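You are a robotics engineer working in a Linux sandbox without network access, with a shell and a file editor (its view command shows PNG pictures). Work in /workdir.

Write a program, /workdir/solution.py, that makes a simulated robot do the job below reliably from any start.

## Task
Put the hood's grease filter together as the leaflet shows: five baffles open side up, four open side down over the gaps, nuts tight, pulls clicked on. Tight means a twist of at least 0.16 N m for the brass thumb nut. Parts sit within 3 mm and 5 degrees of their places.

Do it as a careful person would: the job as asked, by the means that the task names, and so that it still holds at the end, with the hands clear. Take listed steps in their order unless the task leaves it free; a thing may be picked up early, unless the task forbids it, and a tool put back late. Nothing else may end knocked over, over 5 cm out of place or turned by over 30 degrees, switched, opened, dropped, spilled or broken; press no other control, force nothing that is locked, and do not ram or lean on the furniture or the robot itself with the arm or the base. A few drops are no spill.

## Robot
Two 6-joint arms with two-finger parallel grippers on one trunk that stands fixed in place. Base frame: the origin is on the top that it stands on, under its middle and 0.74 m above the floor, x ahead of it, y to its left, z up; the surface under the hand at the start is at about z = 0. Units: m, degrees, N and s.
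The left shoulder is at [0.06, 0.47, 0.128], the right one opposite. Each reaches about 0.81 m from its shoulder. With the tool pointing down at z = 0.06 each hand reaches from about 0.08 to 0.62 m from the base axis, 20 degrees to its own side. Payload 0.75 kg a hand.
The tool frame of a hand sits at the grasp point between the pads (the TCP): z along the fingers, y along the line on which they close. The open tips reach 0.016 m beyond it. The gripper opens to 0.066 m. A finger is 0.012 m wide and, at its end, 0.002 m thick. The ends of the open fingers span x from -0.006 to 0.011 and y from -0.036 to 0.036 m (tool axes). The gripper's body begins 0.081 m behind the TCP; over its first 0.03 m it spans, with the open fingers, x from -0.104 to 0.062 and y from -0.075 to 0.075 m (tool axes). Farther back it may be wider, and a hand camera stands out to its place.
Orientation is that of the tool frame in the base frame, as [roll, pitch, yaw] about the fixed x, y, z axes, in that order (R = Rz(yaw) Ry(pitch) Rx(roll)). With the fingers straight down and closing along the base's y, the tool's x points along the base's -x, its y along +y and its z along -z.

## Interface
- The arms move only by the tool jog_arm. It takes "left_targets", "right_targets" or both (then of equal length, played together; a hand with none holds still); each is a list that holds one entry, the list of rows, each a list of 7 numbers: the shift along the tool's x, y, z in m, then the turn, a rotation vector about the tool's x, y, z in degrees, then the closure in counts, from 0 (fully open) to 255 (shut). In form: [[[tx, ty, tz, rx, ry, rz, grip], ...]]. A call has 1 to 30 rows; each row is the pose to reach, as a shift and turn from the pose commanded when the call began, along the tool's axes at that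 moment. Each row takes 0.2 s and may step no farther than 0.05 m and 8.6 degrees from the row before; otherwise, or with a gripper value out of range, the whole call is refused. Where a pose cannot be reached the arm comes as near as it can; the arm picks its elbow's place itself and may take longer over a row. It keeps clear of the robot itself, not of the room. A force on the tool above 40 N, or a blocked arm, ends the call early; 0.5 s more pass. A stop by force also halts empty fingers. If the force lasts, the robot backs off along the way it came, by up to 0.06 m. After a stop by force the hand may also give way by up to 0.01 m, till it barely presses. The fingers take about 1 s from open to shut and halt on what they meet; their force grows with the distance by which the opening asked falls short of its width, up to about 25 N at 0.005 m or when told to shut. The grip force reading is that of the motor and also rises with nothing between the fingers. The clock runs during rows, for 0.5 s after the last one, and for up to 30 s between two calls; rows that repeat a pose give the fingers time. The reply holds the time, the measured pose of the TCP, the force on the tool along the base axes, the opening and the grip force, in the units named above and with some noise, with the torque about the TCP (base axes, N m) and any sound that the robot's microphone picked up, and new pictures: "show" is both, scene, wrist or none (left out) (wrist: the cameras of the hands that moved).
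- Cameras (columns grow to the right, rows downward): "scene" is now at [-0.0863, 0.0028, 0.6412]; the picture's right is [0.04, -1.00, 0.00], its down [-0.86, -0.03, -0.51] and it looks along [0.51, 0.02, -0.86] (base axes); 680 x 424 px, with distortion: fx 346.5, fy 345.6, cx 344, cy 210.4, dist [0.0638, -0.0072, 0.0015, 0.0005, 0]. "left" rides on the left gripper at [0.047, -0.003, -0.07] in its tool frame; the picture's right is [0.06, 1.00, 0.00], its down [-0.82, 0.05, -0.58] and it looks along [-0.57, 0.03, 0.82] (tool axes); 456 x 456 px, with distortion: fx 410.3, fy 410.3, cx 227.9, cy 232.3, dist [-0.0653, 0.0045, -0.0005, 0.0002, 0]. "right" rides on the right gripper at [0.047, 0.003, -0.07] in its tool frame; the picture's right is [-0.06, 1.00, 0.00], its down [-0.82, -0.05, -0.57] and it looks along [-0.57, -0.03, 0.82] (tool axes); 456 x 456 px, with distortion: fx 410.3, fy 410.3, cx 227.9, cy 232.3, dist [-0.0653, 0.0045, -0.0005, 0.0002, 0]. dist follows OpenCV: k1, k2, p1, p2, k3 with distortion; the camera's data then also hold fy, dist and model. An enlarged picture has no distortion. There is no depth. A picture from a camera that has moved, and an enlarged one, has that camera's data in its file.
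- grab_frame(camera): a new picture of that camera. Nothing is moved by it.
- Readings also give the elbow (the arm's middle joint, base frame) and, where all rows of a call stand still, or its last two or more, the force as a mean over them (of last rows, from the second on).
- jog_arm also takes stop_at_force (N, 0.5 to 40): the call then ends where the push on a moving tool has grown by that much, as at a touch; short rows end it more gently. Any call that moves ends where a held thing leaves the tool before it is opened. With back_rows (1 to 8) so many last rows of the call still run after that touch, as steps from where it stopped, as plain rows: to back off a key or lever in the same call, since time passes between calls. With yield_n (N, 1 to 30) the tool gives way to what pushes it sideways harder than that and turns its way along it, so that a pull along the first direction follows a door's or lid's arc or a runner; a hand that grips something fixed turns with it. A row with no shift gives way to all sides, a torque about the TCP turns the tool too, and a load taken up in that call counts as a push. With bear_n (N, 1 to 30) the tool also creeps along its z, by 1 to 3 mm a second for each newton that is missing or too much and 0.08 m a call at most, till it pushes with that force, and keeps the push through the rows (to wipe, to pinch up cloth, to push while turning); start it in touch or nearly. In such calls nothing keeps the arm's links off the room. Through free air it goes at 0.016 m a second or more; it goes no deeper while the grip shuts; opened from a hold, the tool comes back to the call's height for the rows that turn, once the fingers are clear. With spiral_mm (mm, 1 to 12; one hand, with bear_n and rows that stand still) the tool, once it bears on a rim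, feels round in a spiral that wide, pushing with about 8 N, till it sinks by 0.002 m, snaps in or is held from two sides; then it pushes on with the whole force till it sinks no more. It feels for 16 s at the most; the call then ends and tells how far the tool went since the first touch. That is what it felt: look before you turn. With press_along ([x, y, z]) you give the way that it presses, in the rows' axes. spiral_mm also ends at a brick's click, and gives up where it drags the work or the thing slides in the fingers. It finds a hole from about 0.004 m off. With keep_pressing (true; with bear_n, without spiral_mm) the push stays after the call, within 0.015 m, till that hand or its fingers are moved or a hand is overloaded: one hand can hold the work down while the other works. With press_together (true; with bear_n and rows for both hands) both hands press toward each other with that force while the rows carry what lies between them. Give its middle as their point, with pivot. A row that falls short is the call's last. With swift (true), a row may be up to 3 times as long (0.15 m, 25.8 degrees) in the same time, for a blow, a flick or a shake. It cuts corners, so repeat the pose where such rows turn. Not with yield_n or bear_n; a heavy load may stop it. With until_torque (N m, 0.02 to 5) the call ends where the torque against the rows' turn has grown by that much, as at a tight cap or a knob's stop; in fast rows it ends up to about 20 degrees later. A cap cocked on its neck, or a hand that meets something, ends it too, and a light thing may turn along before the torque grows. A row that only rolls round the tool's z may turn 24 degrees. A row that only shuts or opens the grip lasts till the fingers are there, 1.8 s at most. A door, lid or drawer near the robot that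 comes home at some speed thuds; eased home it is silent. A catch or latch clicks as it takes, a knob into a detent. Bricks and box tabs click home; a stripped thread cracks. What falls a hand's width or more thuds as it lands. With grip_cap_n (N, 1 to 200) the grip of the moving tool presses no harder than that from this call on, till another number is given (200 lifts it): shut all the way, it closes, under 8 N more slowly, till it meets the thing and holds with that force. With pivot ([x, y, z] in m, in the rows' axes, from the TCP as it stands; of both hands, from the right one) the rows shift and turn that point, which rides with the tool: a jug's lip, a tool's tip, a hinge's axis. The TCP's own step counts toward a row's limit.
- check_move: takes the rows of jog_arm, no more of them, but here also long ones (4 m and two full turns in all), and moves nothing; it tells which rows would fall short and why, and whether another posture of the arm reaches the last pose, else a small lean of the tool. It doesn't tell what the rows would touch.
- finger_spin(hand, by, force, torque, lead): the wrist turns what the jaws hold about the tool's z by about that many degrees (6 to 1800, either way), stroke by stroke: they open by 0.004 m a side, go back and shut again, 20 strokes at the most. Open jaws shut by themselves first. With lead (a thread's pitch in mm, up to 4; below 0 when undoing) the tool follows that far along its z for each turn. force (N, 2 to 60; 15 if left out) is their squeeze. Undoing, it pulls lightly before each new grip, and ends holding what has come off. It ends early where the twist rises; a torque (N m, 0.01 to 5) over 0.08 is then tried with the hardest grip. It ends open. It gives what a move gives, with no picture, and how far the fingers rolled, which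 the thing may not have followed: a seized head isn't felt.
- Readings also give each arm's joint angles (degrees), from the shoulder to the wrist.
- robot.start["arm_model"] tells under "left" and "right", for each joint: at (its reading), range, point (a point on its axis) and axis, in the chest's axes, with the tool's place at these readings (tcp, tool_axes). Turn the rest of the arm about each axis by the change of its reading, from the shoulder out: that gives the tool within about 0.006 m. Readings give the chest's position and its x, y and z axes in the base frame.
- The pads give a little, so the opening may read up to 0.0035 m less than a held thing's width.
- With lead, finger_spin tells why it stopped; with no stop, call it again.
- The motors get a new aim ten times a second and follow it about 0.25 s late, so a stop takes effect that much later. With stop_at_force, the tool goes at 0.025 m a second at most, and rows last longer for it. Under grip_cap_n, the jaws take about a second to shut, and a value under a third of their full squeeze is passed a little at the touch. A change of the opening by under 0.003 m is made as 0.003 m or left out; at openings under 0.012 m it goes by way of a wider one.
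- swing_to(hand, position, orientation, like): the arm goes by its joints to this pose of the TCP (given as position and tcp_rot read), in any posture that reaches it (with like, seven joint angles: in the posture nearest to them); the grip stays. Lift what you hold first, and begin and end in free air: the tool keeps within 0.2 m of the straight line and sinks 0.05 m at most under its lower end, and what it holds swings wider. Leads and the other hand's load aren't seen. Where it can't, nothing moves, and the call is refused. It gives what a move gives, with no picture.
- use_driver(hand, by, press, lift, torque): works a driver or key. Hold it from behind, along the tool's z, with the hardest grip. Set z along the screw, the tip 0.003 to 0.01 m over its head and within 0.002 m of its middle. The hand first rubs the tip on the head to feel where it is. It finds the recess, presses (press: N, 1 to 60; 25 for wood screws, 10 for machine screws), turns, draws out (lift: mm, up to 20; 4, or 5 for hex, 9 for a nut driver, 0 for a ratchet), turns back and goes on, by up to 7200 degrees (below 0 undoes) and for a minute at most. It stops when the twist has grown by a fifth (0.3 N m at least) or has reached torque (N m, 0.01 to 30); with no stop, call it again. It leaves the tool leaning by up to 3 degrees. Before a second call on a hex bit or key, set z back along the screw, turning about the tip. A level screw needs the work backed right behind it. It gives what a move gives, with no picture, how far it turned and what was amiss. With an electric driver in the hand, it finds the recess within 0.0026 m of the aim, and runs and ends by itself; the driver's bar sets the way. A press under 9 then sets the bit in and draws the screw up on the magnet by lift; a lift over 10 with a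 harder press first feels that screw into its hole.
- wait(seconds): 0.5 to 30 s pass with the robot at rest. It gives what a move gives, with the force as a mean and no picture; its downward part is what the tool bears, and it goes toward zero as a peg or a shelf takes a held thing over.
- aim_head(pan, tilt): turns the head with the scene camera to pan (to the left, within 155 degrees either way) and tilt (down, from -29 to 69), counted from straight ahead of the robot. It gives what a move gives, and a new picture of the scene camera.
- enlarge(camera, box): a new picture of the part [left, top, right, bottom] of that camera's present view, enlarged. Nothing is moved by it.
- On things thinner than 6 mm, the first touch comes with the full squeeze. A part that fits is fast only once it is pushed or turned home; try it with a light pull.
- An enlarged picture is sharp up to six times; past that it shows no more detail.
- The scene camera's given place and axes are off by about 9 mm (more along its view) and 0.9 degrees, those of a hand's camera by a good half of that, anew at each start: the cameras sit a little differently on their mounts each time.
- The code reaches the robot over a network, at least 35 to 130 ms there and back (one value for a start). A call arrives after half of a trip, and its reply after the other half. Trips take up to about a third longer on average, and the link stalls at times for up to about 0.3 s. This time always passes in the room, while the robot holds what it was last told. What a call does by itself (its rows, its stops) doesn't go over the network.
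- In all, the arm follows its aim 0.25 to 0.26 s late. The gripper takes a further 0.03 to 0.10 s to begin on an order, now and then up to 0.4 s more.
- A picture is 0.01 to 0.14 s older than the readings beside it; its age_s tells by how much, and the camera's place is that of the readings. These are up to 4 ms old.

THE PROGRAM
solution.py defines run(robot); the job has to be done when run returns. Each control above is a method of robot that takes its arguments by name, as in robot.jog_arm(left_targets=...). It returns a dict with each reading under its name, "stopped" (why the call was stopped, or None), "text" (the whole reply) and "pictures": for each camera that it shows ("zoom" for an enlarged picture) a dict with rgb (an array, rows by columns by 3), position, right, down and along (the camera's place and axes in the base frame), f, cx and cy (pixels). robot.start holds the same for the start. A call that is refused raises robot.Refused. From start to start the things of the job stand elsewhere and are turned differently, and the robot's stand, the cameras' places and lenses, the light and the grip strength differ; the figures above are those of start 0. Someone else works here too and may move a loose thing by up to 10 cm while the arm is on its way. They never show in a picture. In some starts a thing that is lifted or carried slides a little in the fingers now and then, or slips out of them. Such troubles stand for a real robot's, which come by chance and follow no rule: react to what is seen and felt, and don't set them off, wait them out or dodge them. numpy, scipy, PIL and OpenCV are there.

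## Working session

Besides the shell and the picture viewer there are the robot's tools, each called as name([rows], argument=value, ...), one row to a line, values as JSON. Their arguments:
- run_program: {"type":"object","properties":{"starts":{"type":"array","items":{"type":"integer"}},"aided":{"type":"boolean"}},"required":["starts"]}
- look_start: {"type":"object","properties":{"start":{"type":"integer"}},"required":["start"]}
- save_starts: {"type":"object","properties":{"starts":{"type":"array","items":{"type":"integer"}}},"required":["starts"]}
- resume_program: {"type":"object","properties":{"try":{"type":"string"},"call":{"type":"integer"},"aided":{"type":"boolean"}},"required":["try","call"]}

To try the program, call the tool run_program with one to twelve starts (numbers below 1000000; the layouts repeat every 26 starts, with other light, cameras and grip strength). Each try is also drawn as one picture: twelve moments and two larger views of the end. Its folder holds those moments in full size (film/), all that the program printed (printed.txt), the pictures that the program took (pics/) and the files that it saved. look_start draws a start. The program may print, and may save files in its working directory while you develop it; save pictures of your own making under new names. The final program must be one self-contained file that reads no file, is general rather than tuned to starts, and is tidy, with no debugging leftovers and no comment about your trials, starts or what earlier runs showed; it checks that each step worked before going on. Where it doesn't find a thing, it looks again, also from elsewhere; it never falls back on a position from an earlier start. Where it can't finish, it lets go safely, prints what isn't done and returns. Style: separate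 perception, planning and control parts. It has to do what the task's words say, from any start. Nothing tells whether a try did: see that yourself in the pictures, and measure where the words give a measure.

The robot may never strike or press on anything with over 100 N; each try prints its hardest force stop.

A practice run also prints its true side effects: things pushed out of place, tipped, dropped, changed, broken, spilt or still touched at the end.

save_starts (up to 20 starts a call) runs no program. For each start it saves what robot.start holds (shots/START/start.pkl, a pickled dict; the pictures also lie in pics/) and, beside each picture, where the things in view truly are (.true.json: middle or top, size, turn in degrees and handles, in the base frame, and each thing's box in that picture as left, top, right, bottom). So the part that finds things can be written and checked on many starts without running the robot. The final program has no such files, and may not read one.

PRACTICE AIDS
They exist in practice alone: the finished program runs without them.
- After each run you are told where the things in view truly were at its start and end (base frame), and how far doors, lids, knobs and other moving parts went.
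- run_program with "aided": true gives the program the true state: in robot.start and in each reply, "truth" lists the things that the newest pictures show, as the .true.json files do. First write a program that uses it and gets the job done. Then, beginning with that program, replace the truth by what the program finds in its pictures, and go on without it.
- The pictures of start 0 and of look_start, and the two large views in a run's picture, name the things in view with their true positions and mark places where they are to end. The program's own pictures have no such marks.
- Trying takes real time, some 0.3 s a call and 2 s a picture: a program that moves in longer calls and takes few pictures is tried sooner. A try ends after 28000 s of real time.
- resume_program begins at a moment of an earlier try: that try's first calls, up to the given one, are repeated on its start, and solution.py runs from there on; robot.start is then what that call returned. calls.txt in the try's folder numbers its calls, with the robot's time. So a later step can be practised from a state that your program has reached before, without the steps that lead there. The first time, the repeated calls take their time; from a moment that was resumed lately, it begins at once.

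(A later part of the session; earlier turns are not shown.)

```bash
cd /workdir; cat src/f_finder.py
```

```text
# ======================================================================================
# Perception: searching for things
# ======================================================================================

class Overhead:
    """A picture redrawn as a map of a level plane, with x along its columns and y along its rows."""

    CELL = 1.5 * MM
    XS, YS = np.arange(-0.08, 0.76, CELL), np.arange(-0.78, 0.78, CELL)

    def __init__(self, view, height):
        camera = view.camera.pose()
        self.eye = camera[:3, 3]
        points = np.dstack([*np.meshgrid(self.XS, self.YS), np.full((len(self.YS), len(self.XS)), height)])
        local = carry(inv(camera), points.reshape(-1, 3))
        pixels = view.project(local)
        seen = (view.contains(pixels) & (local[:, 2] > 0.05)).reshape(points.shape[:2])
        x, y, columns, rows = cv2.boundingRect(seen.astype(np.uint8))
        window = np.s_[y:y + max(rows, 1), x:x + max(columns, 1)]
        self.points, self.seen = points[window], seen[window].astype(np.uint8)
        grid = pixels.reshape(*seen.shape, 2)[window].astype(np.float32)
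        blur = max(0.3, 0.4 * self.CELL * view.focal[0] / (self.eye[2] - height))
        self.log = cv2.remap(cv2.GaussianBlur(view.log, (0, 0), blur), grid, None, cv2.INTER_LINEAR,
                             borderMode=cv2.BORDER_REPLICATE)

    def _inner(self, cells):
        square = np.ones((2 * cells + 1,) * 2, np.uint8)
        return cv2.erode(self.seen, square, borderType=cv2.BORDER_CONSTANT, borderValue=0)

    @staticmethod
    def _peaks(score, least):
        return zip(*np.nonzero((score > least) & (score == cv2.dilate(score, np.ones((13, 13))))))

    def spots(self, colour, least):
        """(score, point, yaw) of the nut-sized spots in which a mix of the colours stands out from all around."""
        value = self.log @ np.float32(colour)
        around = cv2.GaussianBlur(value, (0, 0), 1.5)
        ring = np.sort([np.roll(around, (round(15 * math.cos(a)), round(15 * math.sin(a))), (0, 1))
                        for a in np.arange(8) * math.pi / 4], axis=0)
        score = (cv2.GaussianBlur(value, (0, 0), 3.5) - ring[-2]) * self._inner(15)
        return [(score[cell], self.points[cell], 0.0) for cell in self._peaks(score, least)]

    def rectangles(self, outlines, least):
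        """(score, point, yaw) of the places where edges form rectangles of these sizes about one middle."""
        field = cv2.GaussianBlur(edge_field(self.log), (0, 0), 0.8) * self._inner(3)[..., None]
        half, run, sides = math.ceil(norm(outlines[0]) / 2 / self.CELL), np.linspace(-0.5, 0.5, 400), []
        for length, width in outlines:
            end_share = max(0.3, width / (length + width))
            sides += [(np.c_[run * length, np.full(400, s * width / 2)], end_share - 1) for s in (1, -1)]
            sides += [(np.c_[np.full(400, s * length / 2), run * width], end_share) for s in (1, -1)]
        yaws, scores = np.arange(-90, 90, 2) * DEG, []
        for yaw in yaws:
            kernel = np.zeros((2 * half + 1,) * 2, np.float32)
            for points, weight in sides:
                columns, rows = (points @ rot(Z * yaw)[:2, :2].T / self.CELL + half).round().astype(int).T
                np.add.at(kernel, (rows, columns), weight / 800 / len(outlines))
            along = field @ np.float32([math.cos(2 * yaw), math.sin(2 * yaw)])
            scores.append(cv2.filter2D(along, -1, kernel, borderType=cv2.BORDER_CONSTANT))
        score, best = np.max(scores, axis=0), np.argmax(scores, axis=0)
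        return [(score[cell], self.points[cell], yaws[best[cell]]) for cell in self._peaks(score, least)]

    def candidates(self, kind):
        if kind is NUTS:
            return self.spots((0, 1, -1), 0.18)
        if kind is PULLS:
            return self.spots((0, -2, 1), 0.35)
        return self.rectangles(kind.outlines, 0.35)


class Finder:
    """Finds missing things: it lists likely places in pictures and tries each way of lying on a closer one."""

    TILES = [box((x - 0.2, x + 0.2), (y - 0.28, y + 0.28), (0,)) for y in (0.5, 0.17, -0.17, -0.5) for x in (0.2, 0.5)]

    def __init__(self, eyes):
        self.eyes, self.bench = eyes, eyes.bench
        self.refuted = []

    def search(self, kinds, areas, least):
        """Searches these areas of the table with the head's camera."""
        if any(map(self.bench.missing, kinds)):
            maps = [Overhead(self.eyes.from_head(area, 0.0), 20 * MM) for area in areas]
            for kind in kinds:
                self._verify(kind, maps, least)

    def search_view(self, kinds, view, least):
        """Searches a picture of a hand's camera."""
        for kind in kinds:
            self._verify(kind, [Overhead(view, 20 * MM)], least, view)

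    def find_leaflet(self):
        """The leaflet stands behind the frame. If it doesn't show, that place is kept clear of all the same."""
        leaflet, (x, y, _) = self.bench.leaflet, self.bench.frame.pose()[:3, 3]
        leaflet.put(None, shift(x + 0.16, y), spread((12, 15, 0.5), (0.05, 1.5, 2)))
        self.eyes.see(self.eyes.from_head(carry(leaflet.pose(), LEAFLET.corners), 0.03), leaflet, 0.5)
        leaflet.found = True

    def lose(self, thing):
        """Notes that a thing isn't where it was believed to be."""
        self.refuted.append((thing.kind, thing.pose()[:3, 3]))
        thing.found = False
        thing.set_loose(thing.pose(), spread(0, 0))

    def confirm(self, view, thing, least):
        """Whether a closer picture shows a loose part as believed, and not the other way up."""
        place, relief = thing.pose(), self.bench.relief([thing])
        places = [place] + [place @ INVERTED] * (len(thing.kind.rests) > 1)
        fit, place = self._best(view, thing, places, relief, 4)
        self._suppose(thing, place, relief, 4)
        if fit.support >= least:
            self.bench.belief.accept(fit)
        return fit.support >= least

    def _verify(self, kind, maps, least, close_view=None):
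        if not self.bench.missing(kind):
            return
        candidates = [(*candidate, overhead.eye) for overhead in maps for candidate in overhead.candidates(kind)]
        candidates.sort(key=lambda candidate: self._doubt(kind, candidate[1]) - candidate[0])
        tried, relief, budget = [], self.bench.relief(), 6 + 2 * len(self.bench.missing(kind))
        for _, point, yaw, eye in candidates:
            if len(tried) == budget or not self.bench.missing(kind):
                break
            thing = self.bench.missing(kind)[0]
            places = [self._lying(kind, rest, yaw, eye, point, relief) for rest in kind.rests]
            if (any(norm(offset(inv(place) @ places[0]) * [1, 1, 1, 0.1, 0.1, 0.1]) < 10 * MM for place in tried)
                    or self._hidden(eye, point) or self._known(kind, places[0], eye, point)):
                continue
            tried.append(places[0])
            view = close_view or self.eyes.from_head(carry(places[0], kind.shape.corners), 0.025)
            scatter = 8 if kind in (FRAMES, MATS) else 5
            fit, place = self._best(view, thing, places, relief, scatter)
            self._suppose(thing, place, relief, scatter)
            place = thing.pose(self.bench.belief.mean + fit.modes @ fit.unknowns)
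            if fit.support - min(0.25, 2 * self._overlap(kind, place)) >= least - 0.2 * (kind is MATS):
                self.bench.belief.accept(fit)
                thing.found, relief = True, self.bench.relief()

    def _doubt(self, kind, point):
        return 0.15 * sum(other is kind and norm((point - place)[:2]) < 25 * MM for other, place in self.refuted)

    def _hidden(self, eye, point):
        solids = self.bench.fixtures[1:] + [(LEAFLET, self.bench.leaflet.pose())] * self.bench.leaflet.found
        solids += [solid for hand in self.bench.hands.values() for solid in hand.solids(hand.joints)]
        outside = [(shape, inv(place)) for shape, place in solids if shape.distance(carry(inv(place), [eye]))[0] > 0.01]
        return any(shape.hides(carry(back, [eye])[0], carry(back, [point]))[0] for shape, back in outside)

    def _known(self, kind, place, eye, point):
        """Whether a candidate is something that was found before."""
        if kind.is_round:
            ray = unit(point - eye)
            return any(norm(np.cross(other.pose()[:3, 3] - eye, ray)) < 13 * MM
                       for other in self.bench.found() if other.kind.is_round)
        return self._overlap(kind, place, 20 * MM) > 0.4

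    def _overlap(self, kind, place, reach=0.0):
        """The largest share of a thing at this pose that lies within another, or at most `reach` above it."""
        points, shares = carry(place, kind.shape.skin(8 * MM) * [0.97, 0.9, 0.7]), [0.0]
        for other in self.bench.found():
            local = carry(inv(other.pose()), points)
            if other.kind is FRAMES:
                shares.append((FRAME.distance(local) < reach / 4).mean())
            elif other.kind is not MATS or kind is MATS:
                low, high = other.shape.corners.min(axis=0), other.shape.corners.max(axis=0)
                shares.append(((local > low - reach * Z) & (local < high + reach * Z)).all(axis=1).mean())
        return max(shares)

    @staticmethod
    def _level(kind, place, relief):
        """The height on which a thing at this pose would balance, and whether anything under it is higher."""
        if not kind.mass:
            return 0.0, False
        reach = 5 * MM if kind.is_round else kind.ends[1, 0]
        line = place[:3, 3] + np.outer(np.linspace(-reach, reach, 41), rot(Z * heading(place))[:, 0])
        heights = relief.under(line).reshape(-1)
        halves = heights[:21].max(), heights[20:].max()
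        return float(min(halves)), bool(np.ptp(halves) > 2 * MM or min(halves) > 12 * MM)

    def _lying(self, kind, rest, yaw, eye, point, relief):
        """The pose of a thing that shows at a point of an overhead map and lies in this way on what is under it."""
        corners = carry(rest, kind.shape.corners)[:, 2]
        showing = 9 * MM if kind.is_round else min(np.ptp(corners), 28 * MM)
        for level in np.arange(40, -1, -1) * MM:
            x, y, _ = eye + (point - eye) * (eye[2] - level - showing) / (eye[2] - point[2])
            place = kind.resting(rest, x, y, level, yaw)
            if level <= max(self._level(kind, place, relief)[0] + 0.5 * MM, 15 * MM * (kind is BARS)):
                break
        return place

    def _suppose(self, thing, place, relief, scatter_mm):
        """Sets a thing at a pose, with as much doubt about its height and tilt as what it lies on leaves."""
        uneven = self._level(thing.kind, place, relief)[1]
        tilted = abs(place[2, 2]) < math.cos(8 * DEG)
        if thing.kind.is_round:
            height, turns = (3, (10, 10, 18)) if tilted else (3, (7, 7, 0.1)) if uneven else (0.5, (1, 1, 0.1))
        else:
            height, turns = (4, (3, 2.5, 2)) if uneven or tilted else (0.4 if thing.kind.mass else 0.05, (0.05, 0.05, 2))
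        lengthwise = scatter_mm * (1.8 if thing.kind in (BAFFLES, BARS) else 1)
        thing.set_loose(place, spread((lengthwise, scatter_mm, 5 if thing.kind is BARS else height), turns))

    def _best(self, view, thing, places, relief, scatter_mm):
        """The best fit among several poses, of which the first is the likeliest, and that pose."""
        fits = []
        for place in places:
            self._suppose(thing, place, relief, scatter_mm)
            fits.append(self.eyes.fit(view, thing))
        best = int(np.argmax([fit.merit - 1.8 * min(k, 3) for k, fit in enumerate(fits)]))
        return fits[best], places[best]
```

```bash
cd /workdir; cat src/g_planner.py
```

```text
# ======================================================================================
# Planning
# ======================================================================================

OTHER = dict(zip(SIDES, SIDES[::-1]))
HOPELESS = 1000.0
WIDE_PLAY, NARROW_PLAY = 14 * MM, 8 * MM


class Setback(Exception):
    """A step didn't work out. The job goes on from what is seen afterwards."""


class Holds:
    """For one arm and a part at one pose, the cheapest way to hold it with each of some grips.

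    `cost` is per grip. `tool` is the tool's pose for it, and `place` the one of the part's equivalent poses that
    goes with it. A part that is picked up may be taken at a slant, since it turns as the fingers shut.
    """

    SLANTS = np.radians([0, -7, 7, -14, 14])

    def __init__(self, hand, kind, place, grips, relief, picking=False, most_tilt=38 * DEG):
        slants = self.SLANTS if picking else self.SLANTS[:1]
        places = place @ kind.symmetries
        tools = places[:, None] @ grips[:, None, None] @ np.array([about(PINCH, turn(X, a)) for a in slants])
        tilt = np.arccos(np.clip(-tools[..., 2, 2], -1, 1))
        cost = np.where(tilt <= most_tilt, (tilt / (24 * DEG)) ** 2 + (slants / (10 * DEG)) ** 2, HOPELESS)
        cost[cost < HOPELESS] += self._strain(hand, tools[cost < HOPELESS])
        opening = kind.width + (WIDE_PLAY if picking else NARROW_PLAY)
        cost[cost < HOPELESS] += hindrance(relief, tools[cost < HOPELESS], opening)
        rows = np.arange(len(grips))
        spin, slant = np.unravel_index(cost.reshape(len(grips), -1).argmin(axis=1), cost.shape[1:])
        self.tool, self.place = tools[rows, spin, slant], places[spin]
        self.cost = cost[rows, spin, slant] + (kind.mass * 9.81 * grips[:, 0, 3] / 0.04) ** 2

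    @staticmethod
    def _strain(hand, tools):
        """The cost of joints near their ends at these poses, above them and on the way in."""
        leeway = np.minimum(hand.leeway(tools), hand.leeway(shift(z=0.03) @ tools))
        leeway[:, 2] += 3 * DEG * (leeway[:, 2] > 0)
        leeway = np.minimum(leeway.min(axis=1), np.delete(hand.leeway(tools @ shift(z=-0.06)), 2, axis=1).min(axis=1))
        roll = np.abs(hand.joints_for(tools)[:, 5])
        return np.where(leeway > 0, 0.6 * (1 - leeway / (6 * DEG)).clip(0) + 0.03 * roll, HOPELESS)


def hindrance(relief, tools, opening):
    """The cost of coming close to other things with the hand at each of these poses."""
    probes = hand_probes(round(opening / MM))
    points = carry(tools, probes) - np.outer(probes[:, 2] < -45 * MM, Z * 8 * MM)
    tight, roomy = relief.headroom(points), relief.headroom(points, roomy=True)
    return np.where(tight > -2.5 * MM, 0.5 * (0.5 - tight / MM).clip(0) + 1.0 * (roomy < -2.5 * MM), HOPELESS)


def can_share(kind, grips, others):
    """Whether two hands can hold a part together, for each grip, each other grip and each of the part's symmetries.

    They come from opposite sides, with the fingers apart or crossed.
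    """
    first, second = grips[:, None, None], (kind.symmetries @ others[:, None])[None]
    facing, along = ((first[..., :3, k] * second[..., :3, k]).sum(axis=-1) for k in (2, 1))
    apart = np.linalg.norm(carry(first, [PINCH]) - carry(second, [PINCH]), axis=-1)[..., 0]
    return (facing < -0.45) & ((apart > 28 * MM) | (np.abs(along) < 0.15))


class Ways:
    """The costs of getting a part of one kind to a seat: directly, from hand to hand, or set down in between."""

    HANDOVER, RELAY = 4.0, 3.0

    def __init__(self, bench, kind, grips):
        self.bench, self.kind, self.grips, self.relief = bench, kind, grips, bench.relief()
        self.sharing = np.where(can_share(kind, grips, grips).any(axis=2), self.HANDOVER, HOPELESS)
        if kind.is_round:
            self.sharing += 2 + 3 * (1 + np.outer(grips[:, 2, 2], grips[:, 2, 2]))
        self.spots = [(self.holds(place, self.relief), self.holds(place, self.relief, picking=True))
                      for place in self._free_places()]

    def holds(self, place, relief, **options):
        return {side: Holds(hand, self.kind, place, self.grips, relief, **options)
                for side, hand in self.bench.hands.items()}

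    def _free_places(self):
        """Poses on level, empty spots: some between the arms, and some before each of them."""
        kind, chosen = self.kind, []
        half = np.abs(kind.shape.corners[:, :2]).max(axis=0) + 12 * MM
        footprint = np.array([(x, y, 0) for x in np.linspace(-half[0], half[0], math.ceil(half[0] / (4 * MM)))
                              for y in np.linspace(-half[1], half[1], 7)])
        yaws = [0] if kind.is_round else [0, math.pi / 2]
        places = np.array([flat(x, y, 0, yaw) for x in np.arange(0.11, 0.46, 0.012)
                           for y in np.arange(-0.42, 0.42, 0.012) for yaw in yaws])
        heights = self.relief.under(carry(places, footprint))
        places[:, 2, 3] = heights.max(axis=1)
        free = (np.ptp(heights, axis=1) < MM) & (places[:, 2, 3] < 11 * MM)
        free &= (np.abs(carry(inv(self.bench.frame.pose()), places[:, :3, 3])[:, :2]) > 0.14).any(axis=1)
        places = places[free]
        for anchor in [(0.22, 0.0)] * (6 if kind.is_round else 2) + [(0.3, 0.27), (0.3, -0.27)]:
            if len(places):
                chosen.append(places[np.linalg.norm(places[:, :2, 3] - anchor, axis=1).argmin()])
                places = places[np.linalg.norm(places[:, :2, 3] - chosen[-1][:2, 3], axis=1) > 0.03]
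        return [kind.resting(rest, *place[:3, 3], heading(place)) for place in chosen
                for rest in kind.rests[:1 if kind.is_round else 2]]

    def _unseen(self, hand):
        """The cost of grips with which the hand's camera sees neither end of the part."""
        ends = carry(np.linalg.inv(self.grips @ hand.camera.nominal), self.kind.ends)
        return 2.0 * ~(np.abs(ends[..., 1]) < 0.5 * ends[..., 2]).any(axis=1)

    def to(self, seat):
        """For each side and grip, what it costs to go on directly, by the other hand, and by way of each spot."""
        at_seat = self.holds(self.bench.frame.pose() @ seat.above(0), self.relief, most_tilt=32 * DEG)
        direct = {side: 1.5 * at_seat[side].cost + self._unseen(hand) for side, hand in self.bench.hands.items()}
        best = direct
        for _ in range(3):
            onward = [self.RELAY + min((picks[side].cost + best[side]).min() for side in SIDES) for _, picks in self.spots]
            options = {side: np.array([direct[side], (self.sharing + best[OTHER[side]]).min(axis=1),
                                       *(puts[side].cost + rest for (puts, _), rest in zip(self.spots, onward))])
                       for side in SIDES}
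            best = {side: options[side].min(axis=0) for side in SIDES}
        return options, at_seat


class Planner:
    """Chooses which part goes where, by which hand and way."""

    def __init__(self, bench):
        self.bench, self.hands = bench, bench.hands
        self.random = np.random.default_rng(0)
        turns = Rotation.random(8000, random_state=0).as_matrix()
        self.meeting_poses = np.array([pose(self.random.uniform((0.18, -0.1, 0.16), (0.36, 0.1, 0.28)), r) for r in turns])

    def _whim(self, thing, count):
        """Random costs that grow with a thing's setbacks, so that what failed isn't simply repeated."""
        return self.random.random(count) * thing.setbacks

    def next_pick(self, seats, later_seats):
        """The seat to fill next, the part for it, the side, and the tool's pose and the part's pose for the pick.

        The parts are shared out over the seats of later steps too.
        """
        kind = seats[0].kind
        things, wanted = self.bench.loose(kind), seats + [seat for seat in later_seats if seat.kind is kind]
        ways = Ways(self.bench, kind, kind.grips)
        onward = np.array([[ways.to(seat)[0][side].min(axis=0) for side in SIDES] for seat in wanted])
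        picks = [ways.holds(thing.pose(), self.bench.relief([thing]), picking=True) for thing in things]
        taking = np.array([[holds[side].cost + self._whim(thing, len(kind.grips)) + thing.setbacks for side in SIDES]
                           for thing, holds in zip(things, picks)])
        total = (taking[:, None] + onward[None]).reshape(len(things), len(wanted), -1)
        cheapest = total.min(axis=2).clip(max=HOPELESS)
        pairs = zip(*linear_sum_assignment(cheapest + 100 * (np.arange(len(wanted)) >= len(seats))))
        cost, i, j = min((cheapest[i, j], i, j) for i, j in pairs if j < len(seats))
        if cost >= HOPELESS:
            i, j = np.unravel_index(cheapest[:, :len(seats)].argmin(), (len(things), len(seats)))
        if cheapest[i, j] >= HOPELESS:
            raise Setback(f"no {kind.name} can be taken and brought to its seat")
        side, grip = divmod(int(total[i, j].argmin()), len(kind.grips))
        holds = picks[i][SIDES[side]]
        return wanted[j], things[i], SIDES[side], holds.tool[grip], holds.place[grip]

    def next_move(self, side, thing, seat):
        """What to do with a held part: ("seat", its pose there), ("pass", meeting) or ("set down", its pose)."""
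        kind, grip = thing.kind, inv(thing.local())
        ways = Ways(self.bench, kind, np.array([*kind.grips, grip]))
        options, at_seat = ways.to(seat)
        costs = options[side][:, -1]
        costs[2:] = np.minimum(costs[2:], [HOPELESS / 2 + puts[side].cost[-1] for puts, _ in ways.spots])
        for choice in np.argsort(costs):
            if costs[choice] >= HOPELESS:
                break
            if choice == 0:
                return "seat", at_seat[side].place[-1]
            if choice > 1:
                return "set down", ways.spots[choice - 2][0][side].place[-1]
            taking = (ways.sharing[-1] + options[OTHER[side]].min(axis=0))[:-1]
            meeting = self._meeting(side, thing, [kind.grips[k] for k in np.argsort(taking)[:12] if taking[k] < HOPELESS])
            if meeting:
                return "pass", meeting
        raise Setback(f"there is no way on with the {kind.name} in the {side} hand")

    def spot(self, side, thing):
        """The pose at which a held part is most easily set down."""
        ways = Ways(self.bench, thing.kind, inv(thing.local())[None])
        holds = min((puts[side] for puts, _ in ways.spots), key=lambda holds: holds.cost[0], default=None)
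        if holds is None or holds.cost[0] >= HOPELESS:
            raise Setback(f"there is no place to set the {thing.kind.name} down")
        return holds.place[0]

    def _meeting(self, side, thing, grips):
        """For passing a part on: the giver's tool pose, a symmetry of the part and the taker's grip; or None."""
        kind, held, relief = thing.kind, inv(thing.local()), self.bench.relief()
        giver, taker = self.hands[side], self.hands[OTHER[side]]
        probes = hand_probes(round((kind.width + WIDE_PLAY) / MM))
        for grip in grips:
            found = []
            for spin in kind.symmetries[can_share(kind, held[None], grip[None])[0, 0]]:
                between_hands = inv(held) @ spin @ grip
                points = carry(between_hands, probes)
                if min(fingers(round(kind.width / MM)).distance(points).min(), GRIPPER.distance(points).min() - 0.01) < 2.5 * MM:
                    continue
                giving, taking = self.meeting_poses, self.meeting_poses @ between_hands
                leeway = np.min([hand.leeway(tools @ shift(z=-back)).min(axis=1) for back in (0, 0.08)
                                 for hand, tools in ((giver, giving), (taker, taking))], axis=0)
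                effort = sum(np.abs(hand.joints_for(tools)[:, [3, 5]]).sum(axis=1)
                             for hand, tools in ((giver, giving), (taker, taking)))
                cost = 3 * (1 - leeway / (20 * DEG)).clip(0) + 0.25 * effort + 8 * giving[:, 2, 3]
                for k in np.argsort(np.where(leeway > 4 * DEG, cost, np.inf))[:min(40, (leeway > 4 * DEG).sum())]:
                    points = np.vstack([carry(giving[k], probes), carry(taking[k], probes),
                                        carry(giving[k] @ thing.local(), kind.shape.corners)])
                    if relief.headroom(points, roomy=True) > 0.04:
                        found.append((cost[k], giving[k], spin, grip))
                        break
            if found:
                return min(found, key=lambda option: option[0])[1:]
        return None

    def frame_pull(self):
        """How to draw the frame closer, so that the far studs are in easy reach: side, grip and way, or None."""
        frame, relief = self.bench.frame, self.bench.relief([self.bench.frame])
        for way in np.arange(40, 9, -3) * MM:
            end = frame.pose() @ shift(-way)
            swept = carry(end, [(-0.136 - s, y, 0) for s in np.arange(-way, 0.012, 0.003) for y in np.arange(-0.144, 0.145, 0.003)])
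            studs = end @ np.array([shift(-0.121, y, 0.054) @ turn(Y, math.pi) for y in (-0.1, 0.1)])
            waists = np.max([np.where(hand.leeway(studs)[:, 2] > 0, hand.leeway(studs)[:, 0], 0) for hand in self.hands.values()], axis=0)
            if relief.under(swept).max() > 0 or waists.min() < 2.5 * DEG or end[0, 3] < 0.3:
                continue
            costs = np.array([sum(Holds(hand, FRAMES, place, FRAMES.grips, relief).cost for place in (frame.pose(), end))
                              for hand in self.hands.values()])
            side, grip = np.unravel_index(costs.argmin(), costs.shape)
            if costs.min() < HOPELESS:
                return SIDES[side], FRAMES.grips[grip], way
        return None

    def upright_hand(self, point, opening, without):
        """The side that comes down on a point most nearly upright, and the range of roll that is free there."""
        relief, options = self.bench.relief(without), []
        for side, hand in self.hands.items():
            joints = hand.joints_for(hand.leaned(pose(point, turn(Y, math.pi))))
            rolls = np.arange(-168, 169, 6) * DEG
            tools = np.array([hand.links(np.r_[joints[:5], roll])[2] for roll in rolls])
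            free = (hindrance(relief, tools, opening) < HOPELESS) & (hand.linkage.leeway(joints)[:5].min() > 0)
            runs = [[roll for _, roll in run] for ok, run in itertools.groupby(zip(free, rolls), lambda pair: pair[0]) if ok]
            if runs:
                run = max(runs, key=len)
                options.append((-tools[0, 2, 2] + 1e-4 * len(run), side, (run[0], run[-1])))
        if not options:
            raise Setback("neither hand can come down on the place")
        return max(options)[1:]

    def viewpoint(self, side, point, distance, yaws, lean):
        """A tool pose at which the hand's camera looks at a point, or at the nearest place that it can."""
        hand = self.hands[side]
        tools = np.array([turn(Z, yaw) @ turn(Y, math.pi + lean) for yaw in yaws])
        cameras = tools @ hand.camera.nominal
        ideal = point - distance * cameras[:, :3, 2] - cameras[:, :3, 3]
        home = np.array([0.27, 0.6 * hand.linkage.shoulder[1], ideal[0, 2]])
        tools = np.array([pose(at + share * (home - at), tool) for share in np.linspace(0, 1, 30) for at, tool in zip(ideal, tools)])
        clear = self.bench.relief().headroom(carry(tools, hand_probes(66)), roomy=True) > 0.04
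        return tools[np.argmax(clear & (hand.leeway(tools).min(axis=1) > 3 * DEG))]

    def path(self, side, start, goal):
        """Joint angles that lead from start to goal clear of the things, the leaflet and the other arm."""
        hand, other = self.hands[side], self.hands[OTHER[side]]
        relief, probes = self.bench.relief(), hand_probes(round(hand.opening / MM))[::2]
        solids = other.solids(other.joints)
        if self.bench.held(side):
            probes = np.vstack([probes, carry(self.bench.held(side).local(), self.bench.held(side).shape.skin(15 * MM))])
        if self.bench.held(other.side):
            solids.append((self.bench.held(other.side).shape, self.bench.held(other.side).pose()))

        def room(joints):
            points = carry(hand.links(joints)[2], probes)
            return min(relief.headroom(points, roomy=True), *(shape.distance(carry(inv(at), points)).min() for shape, at in solids))

        def stretch(a, b):
            return list(np.linspace(a, b, 2 + int(np.abs((b - a) * [1, 1, 1, 0.5, 0.5, 0.35]).max() / (1.5 * DEG)))[1:])

        needed = min(25 * MM, room(start) - 2 * MM, room(goal) - 2 * MM)
        for attempt in range(400):
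            via = (start + goal) / 2 + self.random.normal(size=6) * min(attempt, 100) * 0.008 * np.array([0.6, 0.5, 0.7, 1, 1, 2])
            via = via.clip(hand.linkage.lowest, hand.linkage.highest) if attempt else via
            path = stretch(start, via) + stretch(via, goal)
            if all(room(path[k]) >= needed for k in self.random.permutation(len(path))):
                return path
        raise Setback(f"there is no free way for the {side} arm")
```

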